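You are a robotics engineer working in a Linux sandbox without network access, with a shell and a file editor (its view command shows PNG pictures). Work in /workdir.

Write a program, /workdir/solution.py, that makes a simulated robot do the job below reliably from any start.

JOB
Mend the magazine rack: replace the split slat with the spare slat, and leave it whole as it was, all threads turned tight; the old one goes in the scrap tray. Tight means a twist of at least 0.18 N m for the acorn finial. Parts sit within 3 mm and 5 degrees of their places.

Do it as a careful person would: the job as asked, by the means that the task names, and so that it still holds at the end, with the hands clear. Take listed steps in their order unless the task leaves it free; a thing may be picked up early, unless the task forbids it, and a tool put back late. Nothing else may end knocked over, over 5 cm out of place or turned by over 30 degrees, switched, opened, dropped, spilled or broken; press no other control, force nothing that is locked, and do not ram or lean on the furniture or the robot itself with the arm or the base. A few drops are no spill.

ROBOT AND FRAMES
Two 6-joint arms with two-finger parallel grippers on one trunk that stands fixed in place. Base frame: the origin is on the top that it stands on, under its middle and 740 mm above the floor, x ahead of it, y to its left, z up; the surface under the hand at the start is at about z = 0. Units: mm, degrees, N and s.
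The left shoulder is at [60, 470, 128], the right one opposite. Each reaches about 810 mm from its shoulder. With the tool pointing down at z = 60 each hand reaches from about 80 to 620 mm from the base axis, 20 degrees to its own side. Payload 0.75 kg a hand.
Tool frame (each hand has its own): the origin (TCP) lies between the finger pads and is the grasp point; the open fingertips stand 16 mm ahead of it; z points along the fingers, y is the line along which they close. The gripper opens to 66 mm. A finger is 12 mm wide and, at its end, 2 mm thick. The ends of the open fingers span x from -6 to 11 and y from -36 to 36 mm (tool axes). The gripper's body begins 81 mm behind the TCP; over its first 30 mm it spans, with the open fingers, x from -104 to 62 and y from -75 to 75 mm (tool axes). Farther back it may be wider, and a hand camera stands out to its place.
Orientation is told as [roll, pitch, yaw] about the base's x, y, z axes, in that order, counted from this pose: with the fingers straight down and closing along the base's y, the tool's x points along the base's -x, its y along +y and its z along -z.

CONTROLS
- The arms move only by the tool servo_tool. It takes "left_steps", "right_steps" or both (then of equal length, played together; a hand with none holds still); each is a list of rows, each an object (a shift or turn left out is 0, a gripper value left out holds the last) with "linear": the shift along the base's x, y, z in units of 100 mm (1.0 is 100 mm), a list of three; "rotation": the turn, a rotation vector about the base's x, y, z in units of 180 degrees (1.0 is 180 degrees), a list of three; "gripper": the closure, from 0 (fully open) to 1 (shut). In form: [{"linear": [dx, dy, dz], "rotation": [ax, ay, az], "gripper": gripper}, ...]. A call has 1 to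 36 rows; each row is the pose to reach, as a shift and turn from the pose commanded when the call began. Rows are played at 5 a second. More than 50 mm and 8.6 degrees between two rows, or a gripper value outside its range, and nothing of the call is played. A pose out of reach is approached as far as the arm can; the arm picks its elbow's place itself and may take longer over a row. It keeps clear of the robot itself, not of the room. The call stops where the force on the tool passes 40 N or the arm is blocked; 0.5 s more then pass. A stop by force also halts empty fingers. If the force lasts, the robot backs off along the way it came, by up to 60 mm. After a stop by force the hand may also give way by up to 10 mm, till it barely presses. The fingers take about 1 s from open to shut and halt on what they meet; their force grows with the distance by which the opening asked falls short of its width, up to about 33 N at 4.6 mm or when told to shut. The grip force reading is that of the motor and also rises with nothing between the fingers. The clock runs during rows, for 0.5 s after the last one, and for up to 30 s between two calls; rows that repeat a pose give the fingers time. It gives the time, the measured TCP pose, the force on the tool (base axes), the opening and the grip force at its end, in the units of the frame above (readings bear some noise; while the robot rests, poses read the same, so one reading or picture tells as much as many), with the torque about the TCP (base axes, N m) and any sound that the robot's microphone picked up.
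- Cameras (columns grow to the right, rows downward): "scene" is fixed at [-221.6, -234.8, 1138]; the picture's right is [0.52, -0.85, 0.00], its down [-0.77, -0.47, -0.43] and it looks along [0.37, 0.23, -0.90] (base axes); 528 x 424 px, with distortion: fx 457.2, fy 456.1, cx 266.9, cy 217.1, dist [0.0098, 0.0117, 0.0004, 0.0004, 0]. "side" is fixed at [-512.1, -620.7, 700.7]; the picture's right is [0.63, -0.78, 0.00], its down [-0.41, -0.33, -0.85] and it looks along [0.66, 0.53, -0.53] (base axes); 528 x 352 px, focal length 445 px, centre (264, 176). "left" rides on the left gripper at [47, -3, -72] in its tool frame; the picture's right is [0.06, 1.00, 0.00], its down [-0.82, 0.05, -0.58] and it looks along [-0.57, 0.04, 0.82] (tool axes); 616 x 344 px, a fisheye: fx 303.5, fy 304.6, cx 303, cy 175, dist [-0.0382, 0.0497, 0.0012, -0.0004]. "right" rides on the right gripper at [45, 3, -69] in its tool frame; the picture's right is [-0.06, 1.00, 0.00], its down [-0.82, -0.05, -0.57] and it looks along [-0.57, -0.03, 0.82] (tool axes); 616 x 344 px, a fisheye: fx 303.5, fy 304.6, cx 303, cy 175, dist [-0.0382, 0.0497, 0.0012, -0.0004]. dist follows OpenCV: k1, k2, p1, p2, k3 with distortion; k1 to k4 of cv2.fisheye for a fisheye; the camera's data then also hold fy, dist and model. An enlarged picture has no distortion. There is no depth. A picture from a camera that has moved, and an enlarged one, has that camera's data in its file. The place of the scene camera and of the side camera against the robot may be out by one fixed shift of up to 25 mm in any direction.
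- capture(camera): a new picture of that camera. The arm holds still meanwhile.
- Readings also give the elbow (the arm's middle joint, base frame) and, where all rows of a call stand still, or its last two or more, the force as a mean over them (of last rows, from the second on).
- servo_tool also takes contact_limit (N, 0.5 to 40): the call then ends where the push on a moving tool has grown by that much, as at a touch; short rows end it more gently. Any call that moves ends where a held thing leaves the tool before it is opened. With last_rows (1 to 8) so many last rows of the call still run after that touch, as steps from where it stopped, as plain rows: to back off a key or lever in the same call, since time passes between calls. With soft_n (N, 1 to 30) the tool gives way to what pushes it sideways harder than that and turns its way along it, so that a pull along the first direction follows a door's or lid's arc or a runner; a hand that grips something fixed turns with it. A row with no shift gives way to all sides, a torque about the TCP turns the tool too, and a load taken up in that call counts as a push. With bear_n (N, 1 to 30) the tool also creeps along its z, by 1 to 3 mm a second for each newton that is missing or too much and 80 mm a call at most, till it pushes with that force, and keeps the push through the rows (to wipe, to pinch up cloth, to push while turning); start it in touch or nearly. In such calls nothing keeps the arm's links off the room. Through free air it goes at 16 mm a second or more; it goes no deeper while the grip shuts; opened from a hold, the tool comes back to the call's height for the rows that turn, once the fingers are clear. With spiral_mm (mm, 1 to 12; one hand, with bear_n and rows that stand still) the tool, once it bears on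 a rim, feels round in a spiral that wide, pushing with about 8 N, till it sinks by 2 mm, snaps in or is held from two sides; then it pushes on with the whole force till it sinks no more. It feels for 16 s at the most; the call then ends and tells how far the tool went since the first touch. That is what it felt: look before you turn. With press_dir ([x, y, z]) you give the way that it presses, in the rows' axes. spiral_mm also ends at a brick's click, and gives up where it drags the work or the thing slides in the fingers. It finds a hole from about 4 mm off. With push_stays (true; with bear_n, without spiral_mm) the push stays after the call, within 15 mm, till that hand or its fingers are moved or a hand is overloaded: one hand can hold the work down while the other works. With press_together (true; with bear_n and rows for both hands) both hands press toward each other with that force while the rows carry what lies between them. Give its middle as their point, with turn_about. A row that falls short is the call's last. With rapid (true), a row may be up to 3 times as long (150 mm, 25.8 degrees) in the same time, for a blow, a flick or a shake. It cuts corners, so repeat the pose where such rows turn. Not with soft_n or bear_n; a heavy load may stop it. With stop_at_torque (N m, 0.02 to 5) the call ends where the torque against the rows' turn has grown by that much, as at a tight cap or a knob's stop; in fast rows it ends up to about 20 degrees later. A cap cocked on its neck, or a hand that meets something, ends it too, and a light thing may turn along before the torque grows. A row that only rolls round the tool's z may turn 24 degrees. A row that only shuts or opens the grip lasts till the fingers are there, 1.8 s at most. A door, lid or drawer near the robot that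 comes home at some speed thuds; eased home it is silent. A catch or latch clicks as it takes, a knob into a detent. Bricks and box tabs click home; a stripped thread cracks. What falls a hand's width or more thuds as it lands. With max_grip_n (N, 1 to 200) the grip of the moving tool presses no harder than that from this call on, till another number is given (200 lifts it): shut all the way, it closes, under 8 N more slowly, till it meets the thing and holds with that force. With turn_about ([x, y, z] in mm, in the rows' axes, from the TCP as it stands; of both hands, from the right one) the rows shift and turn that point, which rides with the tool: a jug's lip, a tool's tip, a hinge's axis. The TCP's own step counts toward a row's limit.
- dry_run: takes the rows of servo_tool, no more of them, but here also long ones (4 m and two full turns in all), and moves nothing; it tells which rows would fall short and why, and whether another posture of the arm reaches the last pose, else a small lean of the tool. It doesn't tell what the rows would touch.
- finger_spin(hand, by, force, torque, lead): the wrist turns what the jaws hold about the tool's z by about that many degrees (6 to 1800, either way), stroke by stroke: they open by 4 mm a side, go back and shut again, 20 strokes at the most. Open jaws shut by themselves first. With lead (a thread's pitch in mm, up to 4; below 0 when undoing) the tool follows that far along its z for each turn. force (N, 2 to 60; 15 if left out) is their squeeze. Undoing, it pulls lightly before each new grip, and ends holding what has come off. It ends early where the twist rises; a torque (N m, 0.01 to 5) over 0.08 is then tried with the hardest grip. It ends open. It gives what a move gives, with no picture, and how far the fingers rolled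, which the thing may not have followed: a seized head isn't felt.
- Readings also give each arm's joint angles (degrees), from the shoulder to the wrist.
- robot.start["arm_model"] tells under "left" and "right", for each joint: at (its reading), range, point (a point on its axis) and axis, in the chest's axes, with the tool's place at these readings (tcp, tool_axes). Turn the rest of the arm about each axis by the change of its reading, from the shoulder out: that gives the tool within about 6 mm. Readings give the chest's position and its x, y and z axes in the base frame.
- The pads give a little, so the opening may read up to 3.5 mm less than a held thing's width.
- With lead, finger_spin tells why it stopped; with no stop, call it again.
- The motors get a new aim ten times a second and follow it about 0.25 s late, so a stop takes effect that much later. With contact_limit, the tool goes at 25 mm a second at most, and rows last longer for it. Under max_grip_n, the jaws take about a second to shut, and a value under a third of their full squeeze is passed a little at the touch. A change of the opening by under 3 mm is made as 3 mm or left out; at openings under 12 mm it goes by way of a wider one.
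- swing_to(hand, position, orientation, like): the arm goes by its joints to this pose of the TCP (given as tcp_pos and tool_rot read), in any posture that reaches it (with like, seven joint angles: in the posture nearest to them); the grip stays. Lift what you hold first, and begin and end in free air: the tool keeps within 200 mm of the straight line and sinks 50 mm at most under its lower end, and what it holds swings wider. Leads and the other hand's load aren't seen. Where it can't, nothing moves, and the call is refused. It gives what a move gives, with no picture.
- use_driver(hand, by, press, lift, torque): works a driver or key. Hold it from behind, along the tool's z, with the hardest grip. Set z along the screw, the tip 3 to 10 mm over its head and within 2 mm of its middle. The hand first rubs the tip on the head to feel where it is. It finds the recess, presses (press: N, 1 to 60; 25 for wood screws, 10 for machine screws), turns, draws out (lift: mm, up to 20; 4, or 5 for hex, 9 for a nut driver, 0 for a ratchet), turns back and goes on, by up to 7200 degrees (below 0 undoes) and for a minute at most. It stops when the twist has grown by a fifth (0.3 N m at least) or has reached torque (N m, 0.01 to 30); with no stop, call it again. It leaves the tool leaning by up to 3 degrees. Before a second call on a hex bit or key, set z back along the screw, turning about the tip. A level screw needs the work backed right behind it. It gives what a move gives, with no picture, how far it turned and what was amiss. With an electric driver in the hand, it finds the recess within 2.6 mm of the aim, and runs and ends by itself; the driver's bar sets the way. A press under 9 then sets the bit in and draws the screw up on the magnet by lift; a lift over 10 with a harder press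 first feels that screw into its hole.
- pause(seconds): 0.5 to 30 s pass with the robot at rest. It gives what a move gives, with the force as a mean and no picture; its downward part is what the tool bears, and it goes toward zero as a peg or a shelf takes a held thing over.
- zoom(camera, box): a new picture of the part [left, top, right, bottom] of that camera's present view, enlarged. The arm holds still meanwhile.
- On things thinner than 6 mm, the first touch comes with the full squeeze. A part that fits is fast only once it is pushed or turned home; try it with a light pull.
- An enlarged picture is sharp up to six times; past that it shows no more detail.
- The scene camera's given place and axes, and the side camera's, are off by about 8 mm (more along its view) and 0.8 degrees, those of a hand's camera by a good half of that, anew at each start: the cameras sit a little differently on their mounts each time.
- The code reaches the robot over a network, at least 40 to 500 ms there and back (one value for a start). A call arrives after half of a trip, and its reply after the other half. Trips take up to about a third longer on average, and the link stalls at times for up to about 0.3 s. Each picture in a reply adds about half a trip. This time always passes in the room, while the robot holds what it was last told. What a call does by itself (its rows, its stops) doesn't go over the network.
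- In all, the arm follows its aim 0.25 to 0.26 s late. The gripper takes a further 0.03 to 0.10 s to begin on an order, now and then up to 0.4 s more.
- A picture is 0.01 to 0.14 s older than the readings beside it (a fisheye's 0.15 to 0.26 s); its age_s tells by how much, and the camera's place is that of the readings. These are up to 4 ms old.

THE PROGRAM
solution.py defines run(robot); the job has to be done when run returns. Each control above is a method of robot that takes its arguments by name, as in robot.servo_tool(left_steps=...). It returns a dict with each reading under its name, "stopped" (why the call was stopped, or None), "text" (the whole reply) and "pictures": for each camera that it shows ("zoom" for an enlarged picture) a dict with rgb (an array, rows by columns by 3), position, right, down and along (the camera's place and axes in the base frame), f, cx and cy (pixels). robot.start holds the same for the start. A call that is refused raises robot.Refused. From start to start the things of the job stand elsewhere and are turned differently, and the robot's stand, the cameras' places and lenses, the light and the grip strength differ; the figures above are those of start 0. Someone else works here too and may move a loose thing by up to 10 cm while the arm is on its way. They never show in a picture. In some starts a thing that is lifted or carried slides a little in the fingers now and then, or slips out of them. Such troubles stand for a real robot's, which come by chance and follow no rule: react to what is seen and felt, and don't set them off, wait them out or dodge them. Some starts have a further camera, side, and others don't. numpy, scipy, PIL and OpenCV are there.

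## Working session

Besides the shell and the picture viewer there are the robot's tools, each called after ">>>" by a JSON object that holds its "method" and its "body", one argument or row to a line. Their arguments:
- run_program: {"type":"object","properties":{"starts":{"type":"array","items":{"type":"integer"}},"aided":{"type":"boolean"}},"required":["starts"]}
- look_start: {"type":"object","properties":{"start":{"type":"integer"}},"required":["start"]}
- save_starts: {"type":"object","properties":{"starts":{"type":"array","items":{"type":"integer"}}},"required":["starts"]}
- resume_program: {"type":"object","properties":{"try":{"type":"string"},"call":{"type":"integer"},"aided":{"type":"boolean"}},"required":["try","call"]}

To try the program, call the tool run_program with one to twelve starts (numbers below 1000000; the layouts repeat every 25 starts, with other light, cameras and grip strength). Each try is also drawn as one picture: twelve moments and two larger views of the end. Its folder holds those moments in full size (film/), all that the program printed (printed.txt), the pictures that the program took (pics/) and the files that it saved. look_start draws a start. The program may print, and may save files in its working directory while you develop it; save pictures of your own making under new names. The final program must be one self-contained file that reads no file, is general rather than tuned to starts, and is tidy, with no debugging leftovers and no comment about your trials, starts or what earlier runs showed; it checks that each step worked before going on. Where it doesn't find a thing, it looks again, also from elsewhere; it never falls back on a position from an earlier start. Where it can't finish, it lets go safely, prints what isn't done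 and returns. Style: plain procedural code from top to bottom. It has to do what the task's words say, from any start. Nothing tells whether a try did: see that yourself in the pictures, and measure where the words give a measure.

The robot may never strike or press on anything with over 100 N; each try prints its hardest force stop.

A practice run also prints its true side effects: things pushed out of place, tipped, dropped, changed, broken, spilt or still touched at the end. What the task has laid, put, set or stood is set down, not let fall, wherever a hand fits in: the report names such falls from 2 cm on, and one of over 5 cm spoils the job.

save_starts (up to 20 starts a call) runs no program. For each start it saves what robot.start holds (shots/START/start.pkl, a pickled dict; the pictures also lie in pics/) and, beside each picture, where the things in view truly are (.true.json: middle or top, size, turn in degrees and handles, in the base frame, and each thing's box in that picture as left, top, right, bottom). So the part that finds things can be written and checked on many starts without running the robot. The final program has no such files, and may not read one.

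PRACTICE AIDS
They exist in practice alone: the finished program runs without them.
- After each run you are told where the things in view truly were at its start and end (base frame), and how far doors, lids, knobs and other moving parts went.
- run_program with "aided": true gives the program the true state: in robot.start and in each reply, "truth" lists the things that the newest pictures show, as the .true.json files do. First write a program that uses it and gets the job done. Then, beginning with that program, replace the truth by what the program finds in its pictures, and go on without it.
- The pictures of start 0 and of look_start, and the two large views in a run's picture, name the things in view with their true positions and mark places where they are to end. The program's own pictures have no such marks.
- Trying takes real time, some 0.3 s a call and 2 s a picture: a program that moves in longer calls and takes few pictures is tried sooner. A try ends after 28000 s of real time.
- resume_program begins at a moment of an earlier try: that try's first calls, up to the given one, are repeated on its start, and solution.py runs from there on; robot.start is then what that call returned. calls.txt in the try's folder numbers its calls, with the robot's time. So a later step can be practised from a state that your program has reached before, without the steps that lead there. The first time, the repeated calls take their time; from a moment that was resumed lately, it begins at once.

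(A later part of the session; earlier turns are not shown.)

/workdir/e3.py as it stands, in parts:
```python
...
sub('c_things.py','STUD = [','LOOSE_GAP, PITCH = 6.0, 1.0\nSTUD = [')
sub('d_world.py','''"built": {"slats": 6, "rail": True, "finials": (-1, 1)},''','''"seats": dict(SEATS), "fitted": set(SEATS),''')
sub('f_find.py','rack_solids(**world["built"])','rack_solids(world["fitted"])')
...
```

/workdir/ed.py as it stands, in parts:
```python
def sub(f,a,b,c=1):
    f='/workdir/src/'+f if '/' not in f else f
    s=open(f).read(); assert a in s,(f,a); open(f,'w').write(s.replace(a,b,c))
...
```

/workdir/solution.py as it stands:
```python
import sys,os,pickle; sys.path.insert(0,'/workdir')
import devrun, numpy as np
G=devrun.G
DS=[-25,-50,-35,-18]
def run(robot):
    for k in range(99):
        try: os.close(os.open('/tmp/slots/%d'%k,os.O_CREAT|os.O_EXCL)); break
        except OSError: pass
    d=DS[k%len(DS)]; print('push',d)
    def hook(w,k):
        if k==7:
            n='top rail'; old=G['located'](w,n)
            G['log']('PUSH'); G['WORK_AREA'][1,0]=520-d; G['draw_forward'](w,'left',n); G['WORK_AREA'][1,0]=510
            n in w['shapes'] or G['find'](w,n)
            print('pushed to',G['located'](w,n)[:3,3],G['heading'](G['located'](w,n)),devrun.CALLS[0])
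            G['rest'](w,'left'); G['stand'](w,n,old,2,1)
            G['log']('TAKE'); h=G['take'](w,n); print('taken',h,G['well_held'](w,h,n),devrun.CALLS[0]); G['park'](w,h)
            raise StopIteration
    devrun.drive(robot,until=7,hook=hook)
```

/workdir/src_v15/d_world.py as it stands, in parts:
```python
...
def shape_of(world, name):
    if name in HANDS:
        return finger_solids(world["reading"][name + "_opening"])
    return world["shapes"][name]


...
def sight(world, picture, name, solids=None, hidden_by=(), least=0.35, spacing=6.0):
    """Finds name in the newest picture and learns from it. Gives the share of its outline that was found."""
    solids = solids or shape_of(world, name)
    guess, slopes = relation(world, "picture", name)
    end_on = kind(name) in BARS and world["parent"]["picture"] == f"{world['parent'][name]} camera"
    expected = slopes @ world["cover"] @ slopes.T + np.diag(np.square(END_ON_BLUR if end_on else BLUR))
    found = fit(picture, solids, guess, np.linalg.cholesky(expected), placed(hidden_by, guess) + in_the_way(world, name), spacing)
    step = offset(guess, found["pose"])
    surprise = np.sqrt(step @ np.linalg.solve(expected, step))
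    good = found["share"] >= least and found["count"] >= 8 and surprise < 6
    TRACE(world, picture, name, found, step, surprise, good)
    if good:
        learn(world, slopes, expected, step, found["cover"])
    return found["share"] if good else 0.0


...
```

```bash
cd /workdir && python3 - <<'EOF'
from ed import *
sub('d_world.py','''    solids = solids or shape_of(world, name)
    guess''','''    if not solids and name not in world["shapes"]:
        return 0.0
    solids = solids or world["shapes"][name]
    guess''')
EOF
grep -n "sight(\|sight_anew(" src/*.py | cut -c1-170; python3 build.py && python3 lint.py solution.py | grep -v "unused local"; diff final_v4.py solution.py; cp solution.py final_v5.py; rm -rf src_v15; cp -r src src_v15
```

```text
src/d_world.py:238:def sight(world, picture, name, solids=None, hidden_by=(), least=0.35, spacing=6.0):
src/d_world.py:260:def sight_anew(world, picture, name, doubts, least):
src/d_world.py:266:        trials.append((sight(trial, picture, name, least=least) * (1 - 0.01 * amount), trial))
src/d_world.py:277:    return sight(world, picture, hand, fingers[:2], fingers[2:], least=0.74, spacing=3.0)
src/f_find.py:124:        share = sight(trial, picture, name, shape, least=least - 0.1, spacing=4.0)
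src/f_find.py:155:    share = sight(world, picture, name, least=0.55 if kind(name) == "finial" else 0.35)
src/h_skills.py:18:    return [sight(world, picture, name, least=LEAST_SHARE[kind(name)]) > 0 for name in names]
src/h_skills.py:54:                sight(world, picture, landmark, least=0.45)
src/h_skills.py:104:    return sight_anew(world, snap(world, hand), "rack", JOSTLE, 0.3)
src/h_skills.py:117:    seen = sight_anew(world, snap(world, hand), name, doubts, 0.25 if bar else 0.2)
src/h_skills.py:141:        if sight(world, picture, "rack"):
src/h_skills.py:322:        sight_anew(world, snap(world, taker), fallen, (0.3, 2, 1, 1.5, 1, 0.5), 0.25)
src/h_skills.py:502:        shares = [sight(trial, viewed(trial, hand, pictures[hand]), posture, least=LEAST_SHARE[kind(name)]) for hand in HANDS * 2]
src/h_skills.py:531:            shares[k] += sight(trial, picture, name, least=0.25) / 4
src/h_skills.py:533:                has_end[k] |= sight(trial, picture, name, *nearer_end(trial, name), least=0.3, spacing=3.0) > 0
src/h_skills.py:545:    best, known = max(sight(copied(world), picture, name, *pieces, least=0.1) + 0.1, 0.35), world
src/h_skills.py:550:        share = sight(trial, picture, name, *pieces)
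src/h_skills.py:568:        if sight(world, picture, "rack", least=0.25) and sight_anew(world, picture, name, doubts, 0.23 if bar else 0.15):
undefined set()
unused {'side', 'run', 'ARM_FOOT'}
long lines []
687c687,689
<     solids = solids or shape_of(world, name)
---
>     if not solids and name not in world["shapes"]:
>         return 0.0
>     solids = solids or world["shapes"][name]
1572a1575,1589
> def draw_forward(world, hand, name):
>     """Presses the shut fingertips on a bar that lies too close to the wall to be gripped, and draws it away from there."""
>     touch = shift(z=STANDS_AT[form(name)]) @ spin(-Y * 30) @ tool_pose(Z * 16, -90 * SIDE[hand])
>     set_grip(world, hand, 0)
>     travel(world, hand, raised(pose(located(world, name)[:3, 3]) @ touch, 90), within=5)
>     if see_loose(world, hand, name):
>         place = located(world, name)
>         pressed, away = raised(pose(place[:3, 3]) @ touch, -5), shift(WORK_AREA[1, 0] - 30 - place[0, 3])
>         reach(world, hand, raised(pressed, 13), step=12, within=2)
>         move(world, hand, pressed, away @ pressed, step=4, free=False)
>         reach(world, hand, raised(away @ pressed, 80), step=15, within=8)
>         stand(world, name, away @ place, 15, 5)
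>         see_loose(world, hand, name)
> 
> 
1575c1592
<     for _ in range(5):
---
>     for _ in range(6):
1580,1581d1596
<         if room_left < 0 and make_room(world, name, hands, room_left):
<             continue
1583a1599,1603
>         if room_left < 6 and kind(name) in BARS and frame[0, 3] > WORK_AREA[1, 0] - 10:
>             draw_forward(world, hand, name)
>             continue
>         if room_left < 0 and make_room(world, name, hands, room_left):
>             continue
1726,1727c1746,1747
<     fell_in = frame[0, 3] > 20
<     grip = grip_in_rack(world, hand, name) if fell_in else raised(upright(*frame[:3, 3], heading(frame)), 2.5) @ grip_on(name, hand)
---
>     fell_in, level = frame[0, 3] > 20, upright(*frame[:3, 3], heading(frame))
>     grip = grip_in_rack(world, hand, name) if fell_in else raised(level, 2.5) @ grip_on(name, hand)
```

>>> {"method": "run_program", "body": {
  "starts": [1024,1025,1026,1027,1028,1029,1030,1031,1032,1033,1034,1035]
}}

```text
start 1024: the program ran to its end; ended at 1217 s after 783 calls; force stops 0; side effects: none; picture: runs/055_start1024/film.png
truly, at the start (base frame, mm): ash slat middle [128.0, -50.0, 56.0], turned -90.0 degrees; ash slat middle [128.0, -50.0, 81.0], turned -90.0 degrees; spare slat middle [157.0, -314.0, 12.0], turned 179.0 degrees; ash slat middle [128.0, -50.0, 131.0], turned -90.0 degrees; ash slat middle [128.0, -50.0, 156.0], turned -90.0 degrees; ash slat middle [128.0, -50.0, 181.0], turned -90.0 degrees; top rail middle [128.0, -50.0, 204.0], turned -90.0 degrees; acorn finial middle [128.0, 86.0, 231.0], turned -90.0 degrees; acorn finial middle [128.0, -186.0, 231.0], turned -90.0 degrees; split slat middle [128.0, -50.0, 106.0], turned -90.0 degrees; scrap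 top [180.0, 260.0, 4.0], turned -90.0 degrees; magazine rack middle [191.0, -50.0, 125.0], turned -90.0 degrees; leaflet middle [507.0, -438.0, 133.0], turned -89.0 degrees; scrap tray middle [180.0, 260.0, 18.0], turned -90.0 degrees
truly, at the end (base frame, mm): ash slat middle [127.0, -50.0, 56.0], turned -90.0 degrees; ash slat middle [127.0, -50.0, 81.0], turned -90.0 degrees; spare slat middle [127.0, -50.0, 106.0], turned 90.0 degrees; ash slat middle [127.0, -50.0, 131.0], turned -90.0 degrees; ash slat middle [127.0, -50.0, 156.0], turned -90.0 degrees; ash slat middle [127.0, -50.0, 181.0], turned -90.0 degrees; top rail middle [127.0, -51.0, 204.0], turned -90.0 degrees; acorn finial middle [126.0, 86.0, 231.0], turned 160.0 degrees; acorn finial middle [128.0, -186.0, 231.0], turned -49.0 degrees; split slat middle [177.0, 261.0, 16.0], turned 179.0 degrees; scrap top [180.0, 260.0, 4.0], turned -90.0 degrees; leaflet middle [507.0, -438.0, 133.0], turned -89.0 degrees; scrap tray middle [180.0, 260.0, 18.0], turned -90.0 degrees; magazine rack middle [190.0, -50.0, 125.0], turned -90.0 degrees
The rack is mended.

start 1025: the program ran to its end; ended at 1430 s after 864 calls; force stops 0; side effects: none; picture: runs/055_start1025/film.png
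truly, at the start (base frame, mm): ash slat middle [78.0, -50.0, 56.0], turned -90.0 degrees; ash slat middle [78.0, -50.0, 81.0], turned -90.0 degrees; spare slat middle [106.0, -298.0, 12.0], turned -3.0 degrees; ash slat middle [78.0, -50.0, 131.0], turned -90.0 degrees; ash slat middle [78.0, -50.0, 156.0], turned -90.0 degrees; ash slat middle [78.0, -50.0, 181.0], turned -90.0 degrees; top rail middle [78.0, -50.0, 204.0], turned -90.0 degrees; acorn finial middle [78.0, 86.0, 231.0], turned -90.0 degrees; acorn finial middle [78.0, -186.0, 231.0], turned -90.0 degrees; split slat middle [78.0, -50.0, 106.0], turned -90.0 degrees; scrap top [130.0, 260.0, 4.0], turned -90.0 degrees; leaflet middle [432.0, -390.0, 133.0], turned -105.0 degrees; magazine rack middle [141.0, -50.0, 125.0], turned -90.0 degrees; carpenter pencil middle [539.0, 457.0, 4.0], turned -84.0 degrees; scrap tray middle [130.0, 260.0, 18.0], turned -90.0 degrees
truly, at the end (base frame, mm): ash slat middle [77.0, -52.0, 56.0], turned -90.0 degrees; ash slat middle [77.0, -52.0, 81.0], turned -90.0 degrees; spare slat middle [77.0, -51.0, 106.0], turned -90.0 degrees; ash slat middle [78.0, -52.0, 131.0], turned -90.0 degrees; ash slat middle [78.0, -52.0, 156.0], turned -90.0 degrees; ash slat middle [78.0, -52.0, 181.0], turned -90.0 degrees; top rail middle [78.0, -52.0, 204.0], turned -90.0 degrees; acorn finial middle [76.0, 85.0, 231.0], turned 153.0 degrees; acorn finial middle [78.0, -187.0, 231.0], turned -12.0 degrees; split slat middle [129.0, 259.0, 16.0], turned 179.0 degrees; scrap top [130.0, 260.0, 4.0], turned -90.0 degrees; leaflet middle [432.0, -390.0, 133.0], turned -105.0 degrees; scrap tray middle [130.0, 260.0, 18.0], turned -90.0 degrees; magazine rack middle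 [140.0, -51.0, 125.0], turned -90.0 degrees; carpenter pencil middle [539.0, 457.0, 4.0], turned -84.0 degrees
The rack is mended.

start 1026: the program ran to its end; ended at 1243 s after 772 calls; force stops 0; side effects: none; picture: runs/055_start1026/film.png
truly, at the start (base frame, mm): ash slat middle [78.0, -50.0, 56.0], turned -90.0 degrees; ash slat middle [78.0, -50.0, 81.0], turned -90.0 degrees; spare slat middle [122.0, -318.0, 12.0], turned -22.0 degrees; ash slat middle [78.0, -50.0, 131.0], turned -90.0 degrees; ash slat middle [78.0, -50.0, 156.0], turned -90.0 degrees; ash slat middle [78.0, -50.0, 181.0], turned -90.0 degrees; top rail middle [78.0, -50.0, 204.0], turned -90.0 degrees; acorn finial middle [78.0, 86.0, 231.0], turned -90.0 degrees; acorn finial middle [78.0, -186.0, 231.0], turned -90.0 degrees; split slat middle [78.0, -50.0, 106.0], turned -90.0 degrees; scrap top [130.0, 260.0, 4.0], turned -90.0 degrees; leaflet middle [445.0, -363.0, 133.0], turned -84.0 degrees; magazine rack middle [141.0, -50.0, 125.0], turned -90.0 degrees; carpenter pencil middle [539.0, 457.0, 4.0], turned -84.0 degrees; scrap tray middle [130.0, 260.0, 18.0], turned -90.0 degrees
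truly, at the end (base frame, mm): ash slat middle [77.0, -49.0, 56.0], turned -90.0 degrees; ash slat middle [77.0, -49.0, 81.0], turned -90.0 degrees; spare slat middle [78.0, -49.0, 106.0], turned 90.0 degrees; ash slat middle [78.0, -49.0, 131.0], turned -90.0 degrees; ash slat middle [78.0, -49.0, 156.0], turned -90.0 degrees; ash slat middle [78.0, -49.0, 181.0], turned -90.0 degrees; top rail middle [78.0, -49.0, 204.0], turned -90.0 degrees; acorn finial middle [77.0, 87.0, 231.0], turned 139.0 degrees; acorn finial middle [77.0, -185.0, 231.0], turned -54.0 degrees; split slat middle [124.0, 260.0, 16.0], turned 179.0 degrees; scrap top [130.0, 260.0, 4.0], turned -90.0 degrees; leaflet middle [445.0, -363.0, 133.0], turned -84.0 degrees; scrap tray middle [130.0, 260.0, 18.0], turned -90.0 degrees; magazine rack middle [140.0, -49.0, 125.0], turned -90.0 degrees; carpenter pencil middle [539.0, 457.0, 4.0], turned -84.0 degrees
The rack is mended.

start 1027: the program ran to its end; ended at 1265 s after 773 calls; force stops 0; side effects: none; picture: runs/055_start1027/film.png
truly, at the start (base frame, mm): ash slat middle [78.0, -50.0, 56.0], turned -90.0 degrees; ash slat middle [78.0, -50.0, 81.0], turned -90.0 degrees; spare slat middle [140.0, -295.0, 12.0], turned 5.0 degrees; ash slat middle [78.0, -50.0, 131.0], turned -90.0 degrees; ash slat middle [78.0, -50.0, 156.0], turned -90.0 degrees; ash slat middle [78.0, -50.0, 181.0], turned -90.0 degrees; top rail middle [78.0, -50.0, 204.0], turned -90.0 degrees; acorn finial middle [78.0, 86.0, 231.0], turned -90.0 degrees; acorn finial middle [78.0, -186.0, 231.0], turned -90.0 degrees; split slat middle [78.0, -50.0, 106.0], turned -90.0 degrees; scrap top [130.0, 260.0, 4.0], turned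 -90.0 degrees; leaflet middle [469.0, -336.0, 133.0], turned -91.0 degrees; carpenter pencil middle [539.0, 457.0, 4.0], turned -84.0 degrees; scrap tray middle [130.0, 260.0, 18.0], turned -90.0 degrees
truly, at the end (base frame, mm): ash slat middle [78.0, -50.0, 56.0], turned -90.0 degrees; ash slat middle [78.0, -50.0, 81.0], turned -90.0 degrees; spare slat middle [78.0, -50.0, 106.0], turned -90.0 degrees; ash slat middle [78.0, -51.0, 131.0], turned -90.0 degrees; ash slat middle [78.0, -51.0, 156.0], turned -90.0 degrees; ash slat middle [78.0, -50.0, 181.0], turned -90.0 degrees; top rail middle [78.0, -51.0, 204.0], turned -90.0 degrees; acorn finial middle [79.0, 86.0, 231.0], turned 151.0 degrees; acorn finial middle [77.0, -186.0, 231.0], turned 112.0 degrees; split slat middle [127.0, 261.0, 16.0], turned 180.0 degrees; scrap top [130.0, 260.0, 4.0], turned -90.0 degrees; leaflet middle [469.0, -336.0, 133.0], turned -91.0 degrees; scrap tray middle [130.0, 260.0, 18.0], turned -90.0 degrees; magazine rack middle [141.0, -51.0, 125.0], turned -90.0 degrees; carpenter pencil middle [539.0, 457.0, 4.0], turned -84.0 degrees
The rack is mended.

start 1028: the program ran to its end; ended at 1295 s after 793 calls; force stops 0; side effects: none; picture: runs/055_start1028/film.png
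truly, at the start (base frame, mm): ash slat middle [78.0, -50.0, 56.0], turned -90.0 degrees; ash slat middle [78.0, -50.0, 81.0], turned -90.0 degrees; spare slat middle [122.0, -317.0, 12.0], turned -175.0 degrees; ash slat middle [78.0, -50.0, 131.0], turned -90.0 degrees; ash slat middle [78.0, -50.0, 156.0], turned -90.0 degrees; ash slat middle [78.0, -50.0, 181.0], turned -90.0 degrees; top rail middle [78.0, -50.0, 204.0], turned -90.0 degrees; acorn finial middle [78.0, 86.0, 231.0], turned -90.0 degrees; acorn finial middle [78.0, -186.0, 231.0], turned -90.0 degrees; split slat middle [78.0, -50.0, 106.0], turned -90.0 degrees; scrap top [130.0, 260.0, 4.0], turned -90.0 degrees; leaflet middle [458.0, -313.0, 133.0], turned -94.0 degrees; magazine rack middle [141.0, -50.0, 125.0], turned -90.0 degrees; carpenter pencil middle [539.0, 457.0, 4.0], turned -84.0 degrees; scrap tray middle [130.0, 260.0, 18.0], turned -90.0 degrees
truly, at the end (base frame, mm): ash slat middle [77.0, -50.0, 56.0], turned -91.0 degrees; ash slat middle [77.0, -50.0, 81.0], turned -91.0 degrees; spare slat middle [77.0, -50.0, 106.0], turned 89.0 degrees; ash slat middle [77.0, -50.0, 131.0], turned -91.0 degrees; ash slat middle [77.0, -50.0, 156.0], turned -91.0 degrees; ash slat middle [77.0, -50.0, 181.0], turned -91.0 degrees; top rail middle [77.0, -51.0, 204.0], turned -90.0 degrees; acorn finial middle [78.0, 86.0, 231.0], turned 156.0 degrees; acorn finial middle [76.0, -186.0, 231.0], turned -43.0 degrees; split slat middle [129.0, 261.0, 16.0], turned 180.0 degrees; scrap top [130.0, 260.0, 4.0], turned -90.0 degrees; leaflet middle [458.0, -313.0, 133.0], turned -94.0 degrees; scrap tray middle [130.0, 260.0, 18.0], turned -90.0 degrees; magazine rack middle [140.0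, -50.0, 125.0], turned -90.0 degrees; carpenter pencil middle [539.0, 457.0, 4.0], turned -84.0 degrees
The rack is mended.

start 1029: the program ran to its end; ended at 1346 s after 787 calls; force stops 0; side effects: none; picture: runs/055_start1029/film.png
truly, at the start (base frame, mm): ash slat middle [78.0, -100.0, 56.0], turned -90.0 degrees; ash slat middle [78.0, -100.0, 81.0], turned -90.0 degrees; spare slat middle [75.0, -330.0, 12.0], turned -169.0 degrees; ash slat middle [78.0, -100.0, 131.0], turned -90.0 degrees; ash slat middle [78.0, -100.0, 156.0], turned -90.0 degrees; ash slat middle [78.0, -100.0, 181.0], turned -90.0 degrees; top rail middle [78.0, -100.0, 204.0], turned -90.0 degrees; acorn finial middle [78.0, 36.0, 231.0], turned -90.0 degrees; acorn finial middle [78.0, -236.0, 231.0], turned -90.0 degrees; split slat middle [78.0, -100.0, 106.0], turned -90.0 degrees; scrap top [130.0, 210.0, 4.0], turned -90.0 degrees; leaflet middle [475.0, -359.0, 133.0], turned -93.0 degrees; magazine rack middle [141.0, -100.0, 125.0], turned -90.0 degrees; carpenter pencil middle [539.0, 407.0, 4.0], turned -84.0 degrees
truly, at the end (base frame, mm): ash slat middle [78.0, -101.0, 56.0], turned -90.0 degrees; ash slat middle [78.0, -101.0, 81.0], turned -90.0 degrees; spare slat middle [78.0, -101.0, 106.0], turned 90.0 degrees; ash slat middle [78.0, -101.0, 131.0], turned -90.0 degrees; ash slat middle [78.0, -101.0, 156.0], turned -90.0 degrees; ash slat middle [78.0, -101.0, 181.0], turned -90.0 degrees; top rail middle [78.0, -101.0, 204.0], turned -90.0 degrees; acorn finial middle [78.0, 35.0, 231.0], turned 160.0 degrees; acorn finial middle [77.0, -237.0, 231.0], turned -30.0 degrees; split slat middle [129.0, 221.0, 16.0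], turned 180.0 degrees; scrap top [130.0, 210.0, 4.0], turned -90.0 degrees; leaflet middle [475.0, -359.0, 133.0], turned -93.0 degrees; magazine rack middle [141.0, -101.0, 125.0], turned -90.0 degrees; scrap tray middle [130.0, 210.0, 18.0], turned -90.0 degrees; carpenter pencil middle [539.0, 407.0, 4.0], turned -84.0 degrees
The rack is mended.

start 1030: the program ran to its end; ended at 1557 s after 840 calls; force stops 0; side effects: none; picture: runs/055_start1030/film.png
truly, at the start (base frame, mm): ash slat middle [128.0, -100.0, 56.0], turned -90.0 degrees; ash slat middle [128.0, -100.0, 81.0], turned -90.0 degrees; spare slat middle [261.0, -442.0, 12.0], turned 71.0 degrees; ash slat middle [128.0, -100.0, 131.0], turned -90.0 degrees; ash slat middle [128.0, -100.0, 156.0], turned -90.0 degrees; ash slat middle [128.0, -100.0, 181.0], turned -90.0 degrees; top rail middle [128.0, -100.0, 204.0], turned -90.0 degrees; acorn finial middle [128.0, 36.0, 231.0], turned -90.0 degrees; acorn finial middle [128.0, -236.0, 231.0], turned -90.0 degrees; split slat middle [128.0, -100.0, 106.0], turned -90.0 degrees; scrap top [180.0, 210.0, 4.0], turned -90.0 degrees; magazine rack middle [191.0, -100.0, 125.0], turned -90.0 degrees; leaflet middle [484.0, -344.0, 133.0], turned -82.0 degrees
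truly, at the end (base frame, mm): ash slat middle [127.0, -101.0, 56.0], turned -89.0 degrees; ash slat middle [127.0, -101.0, 81.0], turned -89.0 degrees; spare slat middle [127.0, -101.0, 106.0], turned -89.0 degrees; ash slat middle [127.0, -102.0, 131.0], turned -89.0 degrees; ash slat middle [127.0, -102.0, 156.0], turned -89.0 degrees; ash slat middle [127.0, -102.0, 181.0], turned -89.0 degrees; top rail middle [127.0, -102.0, 204.0], turned -90.0 degrees; acorn finial middle [125.0, 34.0, 231.0], turned -16.0 degrees; acorn finial middle [128.0, -238.0, 231.0], turned 52.0 degrees; split slat middle [180.0, 221.0, 16.0], turned 180.0 degrees; scrap top [180.0, 210.0, 4.0], turned -90.0 degrees; leaflet middle [484.0, -344.0, 133.0], turned -82.0 degrees; scrap tray middle [180.0, 210.0, 18.0], turned -90.0 degrees; magazine rack middle [190.0, -101.0, 125.0], turned -89.0 degrees
The rack is mended.

start 1031: the program ran to its end; ended at 1286 s after 807 calls; force stops 0; side effects: none; picture: runs/055_start1031/film.png
truly, at the start (base frame, mm): ash slat middle [78.0, -50.0, 56.0], turned -90.0 degrees; ash slat middle [78.0, -50.0, 81.0], turned -90.0 degrees; spare slat middle [82.0, -309.0, 12.0], turned -167.0 degrees; ash slat middle [78.0, -50.0, 131.0], turned -90.0 degrees; ash slat middle [78.0, -50.0, 156.0], turned -90.0 degrees; ash slat middle [78.0, -50.0, 181.0], turned -90.0 degrees; top rail middle [78.0, -50.0, 204.0], turned -90.0 degrees; acorn finial middle [78.0, 86.0, 231.0], turned -90.0 degrees; acorn finial middle [78.0, -186.0, 231.0], turned -90.0 degrees; split slat middle [78.0, -50.0, 106.0], turned -90.0 degrees; scrap top [130.0, 260.0, 4.0], turned -90.0 degrees; leaflet middle [459.0, -442.0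, 133.0], turned -84.0 degrees; carpenter pencil middle [539.0, 457.0, 4.0], turned -84.0 degrees; scrap tray middle [130.0, 260.0, 18.0], turned -90.0 degrees
truly, at the end (base frame, mm): ash slat middle [79.0, -51.0, 56.0], turned -90.0 degrees; ash slat middle [79.0, -51.0, 81.0], turned -90.0 degrees; spare slat middle [79.0, -51.0, 106.0], turned 90.0 degrees; ash slat middle [80.0, -52.0, 131.0], turned -90.0 degrees; ash slat middle [80.0, -52.0, 156.0], turned -90.0 degrees; ash slat middle [80.0, -52.0, 181.0], turned -90.0 degrees; top rail middle [80.0, -52.0, 204.0], turned -90.0 degrees; acorn finial middle [80.0, 85.0, 231.0], turned 156.0 degrees; acorn finial middle [79.0, -187.0, 231.0], turned 62.0 degrees; split slat middle [128.0, 260.0, 16.0], turned 180.0 degrees; scrap top [130.0, 260.0, 4.0], turned -90.0 degrees; leaflet middle [459.0, -442.0, 133.0], turned -84.0 degrees; scrap tray middle [130.0, 260.0, 18.0], turned -90.0 degrees; magazine rack middle [142.0, -51.0, 125.0], turned -90.0 degrees
The rack is mended.

start 1032: the program ran to its end; ended at 1256 s after 768 calls; force stops 0; side effects: none; picture: runs/055_start1032/film.png
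truly, at the start (base frame, mm): ash slat middle [128.0, -50.0, 56.0], turned -90.0 degrees; ash slat middle [128.0, -50.0, 81.0], turned -90.0 degrees; spare slat middle [192.0, -315.0, 12.0], turned 172.0 degrees; ash slat middle [128.0, -50.0, 131.0], turned -90.0 degrees; ash slat middle [128.0, -50.0, 156.0], turned -90.0 degrees; ash slat middle [128.0, -50.0, 181.0], turned -90.0 degrees; top rail middle [128.0, -50.0, 204.0], turned -90.0 degrees; acorn finial middle [128.0, 86.0, 231.0], turned -90.0 degrees; acorn finial middle [128.0, -186.0, 231.0], turned -90.0 degrees; split slat middle [128.0, -50.0, 106.0], turned -90.0 degrees; scrap top [180.0, 260.0, 4.0], turned -90.0 degrees; magazine rack middle [191.0, -50.0, 125.0], turned -90.0 degrees; leaflet middle [496.0, -335.0, 133.0], turned -79.0 degrees; scrap tray middle [180.0, 260.0, 18.0], turned -90.0 degrees
truly, at the end (base frame, mm): ash slat middle [128.0, -51.0, 56.0], turned -90.0 degrees; ash slat middle [128.0, -51.0, 81.0], turned -90.0 degrees; spare slat middle [128.0, -51.0, 106.0], turned 90.0 degrees; ash slat middle [128.0, -51.0, 131.0], turned -90.0 degrees; ash slat middle [128.0, -51.0, 156.0], turned -90.0 degrees; ash slat middle [128.0, -51.0, 181.0], turned -90.0 degrees; top rail middle [129.0, -52.0, 204.0], turned -90.0 degrees; acorn finial middle [127.0, 85.0, 231.0], turned -21.0 degrees; acorn finial middle [129.0, -187.0, 231.0], turned -161.0 degrees; split slat middle [177.0, 261.0, 16.0], turned 180.0 degrees; scrap top [180.0, 260.0, 4.0], turned -90.0 degrees; leaflet middle [496.0, -335.0, 133.0], turned -79.0 degrees; scrap tray middle [180.0, 260.0, 18.0], turned -90.0 degrees; magazine rack middle [191.0, -51.0, 125.0], turned -90.0 degrees
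The rack is mended.

start 1033: the program ran to its end; ended at 1169 s after 741 calls; force stops 0; side effects: none; picture: runs/055_start1033/film.png
truly, at the start (base frame, mm): ash slat middle [128.0, -50.0, 56.0], turned -90.0 degrees; ash slat middle [128.0, -50.0, 81.0], turned -90.0 degrees; spare slat middle [248.0, -274.0, 12.0], turned 168.0 degrees; ash slat middle [128.0, -50.0, 131.0], turned -90.0 degrees; ash slat middle [128.0, -50.0, 156.0], turned -90.0 degrees; top rail middle [128.0, -50.0, 204.0], turned -90.0 degrees; acorn finial middle [128.0, 86.0, 231.0], turned -90.0 degrees; acorn finial middle [128.0, -186.0, 231.0], turned -90.0 degrees; split slat middle [128.0, -50.0, 106.0], turned -90.0 degrees; scrap top [180.0, 260.0, 4.0], turned -90.0 degrees; magazine rack middle [191.0, -50.0, 125.0], turned -90.0 degrees; leaflet middle [520.0, -453.0, 133.0], turned -89.0 degrees; scrap tray middle [180.0, 260.0, 18.0], turned -90.0 degrees
truly, at the end (base frame, mm): ash slat middle [130.0, -51.0, 56.0], turned -90.0 degrees; ash slat middle [130.0, -51.0, 81.0], turned -90.0 degrees; spare slat middle [130.0, -51.0, 106.0], turned 90.0 degrees; ash slat middle [130.0, -52.0, 131.0], turned -90.0 degrees; ash slat middle [130.0, -52.0, 156.0], turned -90.0 degrees; ash slat middle [130.0, -52.0, 181.0], turned -90.0 degrees; top rail middle [130.0, -52.0, 204.0], turned -90.0 degrees; acorn finial middle [130.0, 85.0, 231.0], turned 145.0 degrees; acorn finial middle [129.0, -187.0, 231.0], turned -20.0 degrees; split slat middle [178.0, 261.0, 16.0], turned 180.0 degrees; scrap top [180.0, 260.0, 4.0], turned -90.0 degrees; scrap tray middle [180.0, 260.0, 18.0], turned -90.0 degrees; leaflet middle [520.0, -453.0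, 133.0], turned -89.0 degrees; magazine rack middle [193.0, -51.0, 125.0], turned -90.0 degrees
The rack is mended.

start 1034: the program ran to its end; ended at 1646 s after 817 calls; force stops 0; side effects: none; picture: runs/055_start1034/film.png
truly, at the start (base frame, mm): ash slat middle [128.0, -100.0, 56.0], turned -90.0 degrees; ash slat middle [128.0, -100.0, 81.0], turned -90.0 degrees; spare slat middle [323.0, -295.0, 12.0], turned -86.0 degrees; ash slat middle [128.0, -100.0, 131.0], turned -90.0 degrees; ash slat middle [128.0, -100.0, 156.0], turned -90.0 degrees; ash slat middle [128.0, -100.0, 181.0], turned -90.0 degrees; top rail middle [128.0, -100.0, 204.0], turned -90.0 degrees; acorn finial middle [128.0, 36.0, 231.0], turned -90.0 degrees; acorn finial middle [128.0, -236.0, 231.0], turned -90.0 degrees; split slat middle [128.0, -100.0, 106.0], turned -90.0 degrees; scrap top [180.0, 210.0, 4.0], turned -90.0 degrees; magazine rack middle [191.0, -100.0, 125.0], turned -90.0 degrees; leaflet middle [492.0, -476.0, 133.0], turned -100.0 degrees
truly, at the end (base frame, mm): ash slat middle [127.0, -101.0, 56.0], turned -90.0 degrees; ash slat middle [127.0, -101.0, 81.0], turned -90.0 degrees; spare slat middle [127.0, -101.0, 106.0], turned -90.0 degrees; ash slat middle [127.0, -101.0, 131.0], turned -90.0 degrees; ash slat middle [128.0, -102.0, 156.0], turned -90.0 degrees; ash slat middle [128.0, -102.0, 181.0], turned -90.0 degrees; top rail middle [128.0, -102.0, 204.0], turned -90.0 degrees; acorn finial middle [127.0, 35.0, 231.0], turned 158.0 degrees; acorn finial middle [127.0, -237.0, 231.0], turned 10.0 degrees; split slat middle [180.0, 214.0, 16.0], turned 179.0 degrees; scrap top [180.0, 210.0, 4.0],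 turned -90.0 degrees; leaflet middle [492.0, -476.0, 133.0], turned -100.0 degrees; scrap tray middle [180.0, 210.0, 18.0], turned -90.0 degrees; magazine rack middle [190.0, -101.0, 125.0], turned -90.0 degrees
The rack is mended.

start 1035: the program ran to its end; ended at 1472 s after 787 calls; force stops 0; side effects: none; picture: runs/055_start1035/film.png
truly, at the start (base frame, mm): ash slat middle [128.0, -100.0, 56.0], turned -90.0 degrees; ash slat middle [128.0, -100.0, 81.0], turned -90.0 degrees; spare slat middle [116.0, -340.0, 12.0], turned -4.0 degrees; ash slat middle [128.0, -100.0, 131.0], turned -90.0 degrees; ash slat middle [128.0, -100.0, 156.0], turned -90.0 degrees; ash slat middle [128.0, -100.0, 181.0], turned -90.0 degrees; top rail middle [128.0, -100.0, 204.0], turned -90.0 degrees; acorn finial middle [128.0, 36.0, 231.0], turned -90.0 degrees; acorn finial middle [128.0, -236.0, 231.0], turned -90.0 degrees; split slat middle [128.0, -100.0, 106.0], turned -90.0 degrees; scrap top [180.0, 210.0, 4.0], turned -90.0 degrees; leaflet middle [416.0, -369.0, 133.0], turned -96.0 degrees; magazine rack middle [191.0, -100.0, 125.0], turned -90.0 degrees
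truly, at the end (base frame, mm): ash slat middle [127.0, -101.0, 56.0], turned -90.0 degrees; ash slat middle [127.0, -101.0, 81.0], turned -90.0 degrees; spare slat middle [127.0, -100.0, 106.0], turned -90.0 degrees; ash slat middle [127.0, -101.0, 131.0], turned -90.0 degrees; ash slat middle [127.0, -101.0, 156.0], turned -90.0 degrees; ash slat middle [127.0, -101.0, 181.0], turned -90.0 degrees; top rail middle [127.0, -101.0, 204.0], turned -90.0 degrees; acorn finial middle [126.0, 35.0, 231.0], turned 157.0 degrees; acorn finial middle [128.0, -237.0, 231.0], turned -145.0 degrees; split slat middle [181.0, 221.0, 16.0], turned -179.0 degrees; scrap top [180.0, 210.0, 4.0], turned -90.0 degrees; leaflet middle [416.0, -369.0, 133.0], turned -96.0 degrees; scrap tray middle [180.0, 210.0, 18.0], turned -90.0 degrees; magazine rack middle [190.0, -101.0, 125.0], turned -90.0 degrees
The rack is mended.
```

View /workdir/runs/055_start1035/film.png

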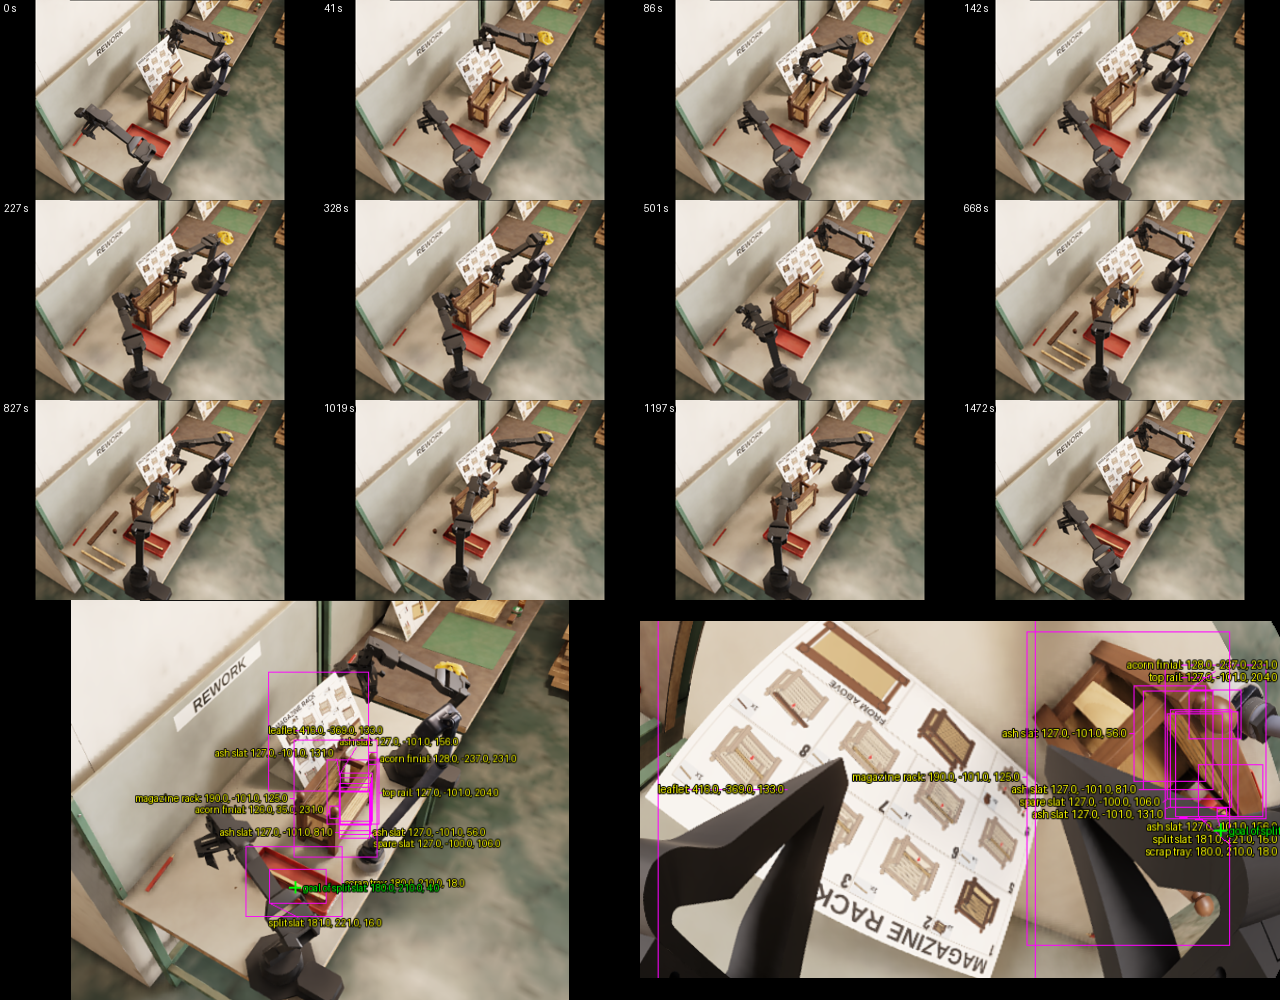

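```bash
cd /workdir && cmp solution.py final_v5.py && wc -l solution.py && head -30 solution.py && grep -n -i "log(\|TRACE\|MOVED(\|DUMP\|open(\|pickle\|truth\|traceback\|print(" solution.py; grep -n -i "#.*\(trial\|start \|earlier\|run \)" solution.py; cat runs/055_*/printed.txt | sort | uniq -c; tail -5 runs/055_start1035/calls.txt | cut -c1-200
```

```text
2214 solution.py
"""Mends the magazine rack.

The rack is slid to where both arms reach the side with the split slat. The finials, the top rail and the slats
above the split one are taken off and stood on the bench, the split slat is laid in the scrap tray, the spare one
and all the rest are fitted, the finials are turned tight, and the rack is slid back.

Things are placed by fitting their outlines to pictures. While one hand feeds a part in, the other one watches.
"""
import cv2
import numpy as np
from scipy.ndimage import gaussian_filter1d
from scipy.spatial import ConvexHull
from scipy.spatial.transform import Rotation


# ---------------------------------------------------------------- poses (4 x 4, mm and degrees)

X, Y, Z = np.eye(3)
FINGERS_DOWN = np.diag([-1.0, 1.0, -1.0])


def turn(vector):
    return cv2.Rodrigues(np.radians(np.asarray(vector, float)))[0]


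def turn_of(matrix):
    return Rotation.from_matrix(matrix[:3, :3]).as_rotvec(degrees=True)


def pose(place=(0, 0, 0), axes=None):
132:    return np.log(colours(picture) + 14) @ SHADES
2201:            print(f"Trying to {words}: {trouble}")
2214:    print("Not done: " + "; ".join(step[0] for step in steps) if steps else "The rack is mended.")
     12 The rack is mended.
783 1464.2 s servo_tool
784 1464.5 s capture
785 1466.2 s servo_tool
786 1467.5 s servo_tool
787 1471.6 s servo_tool
```

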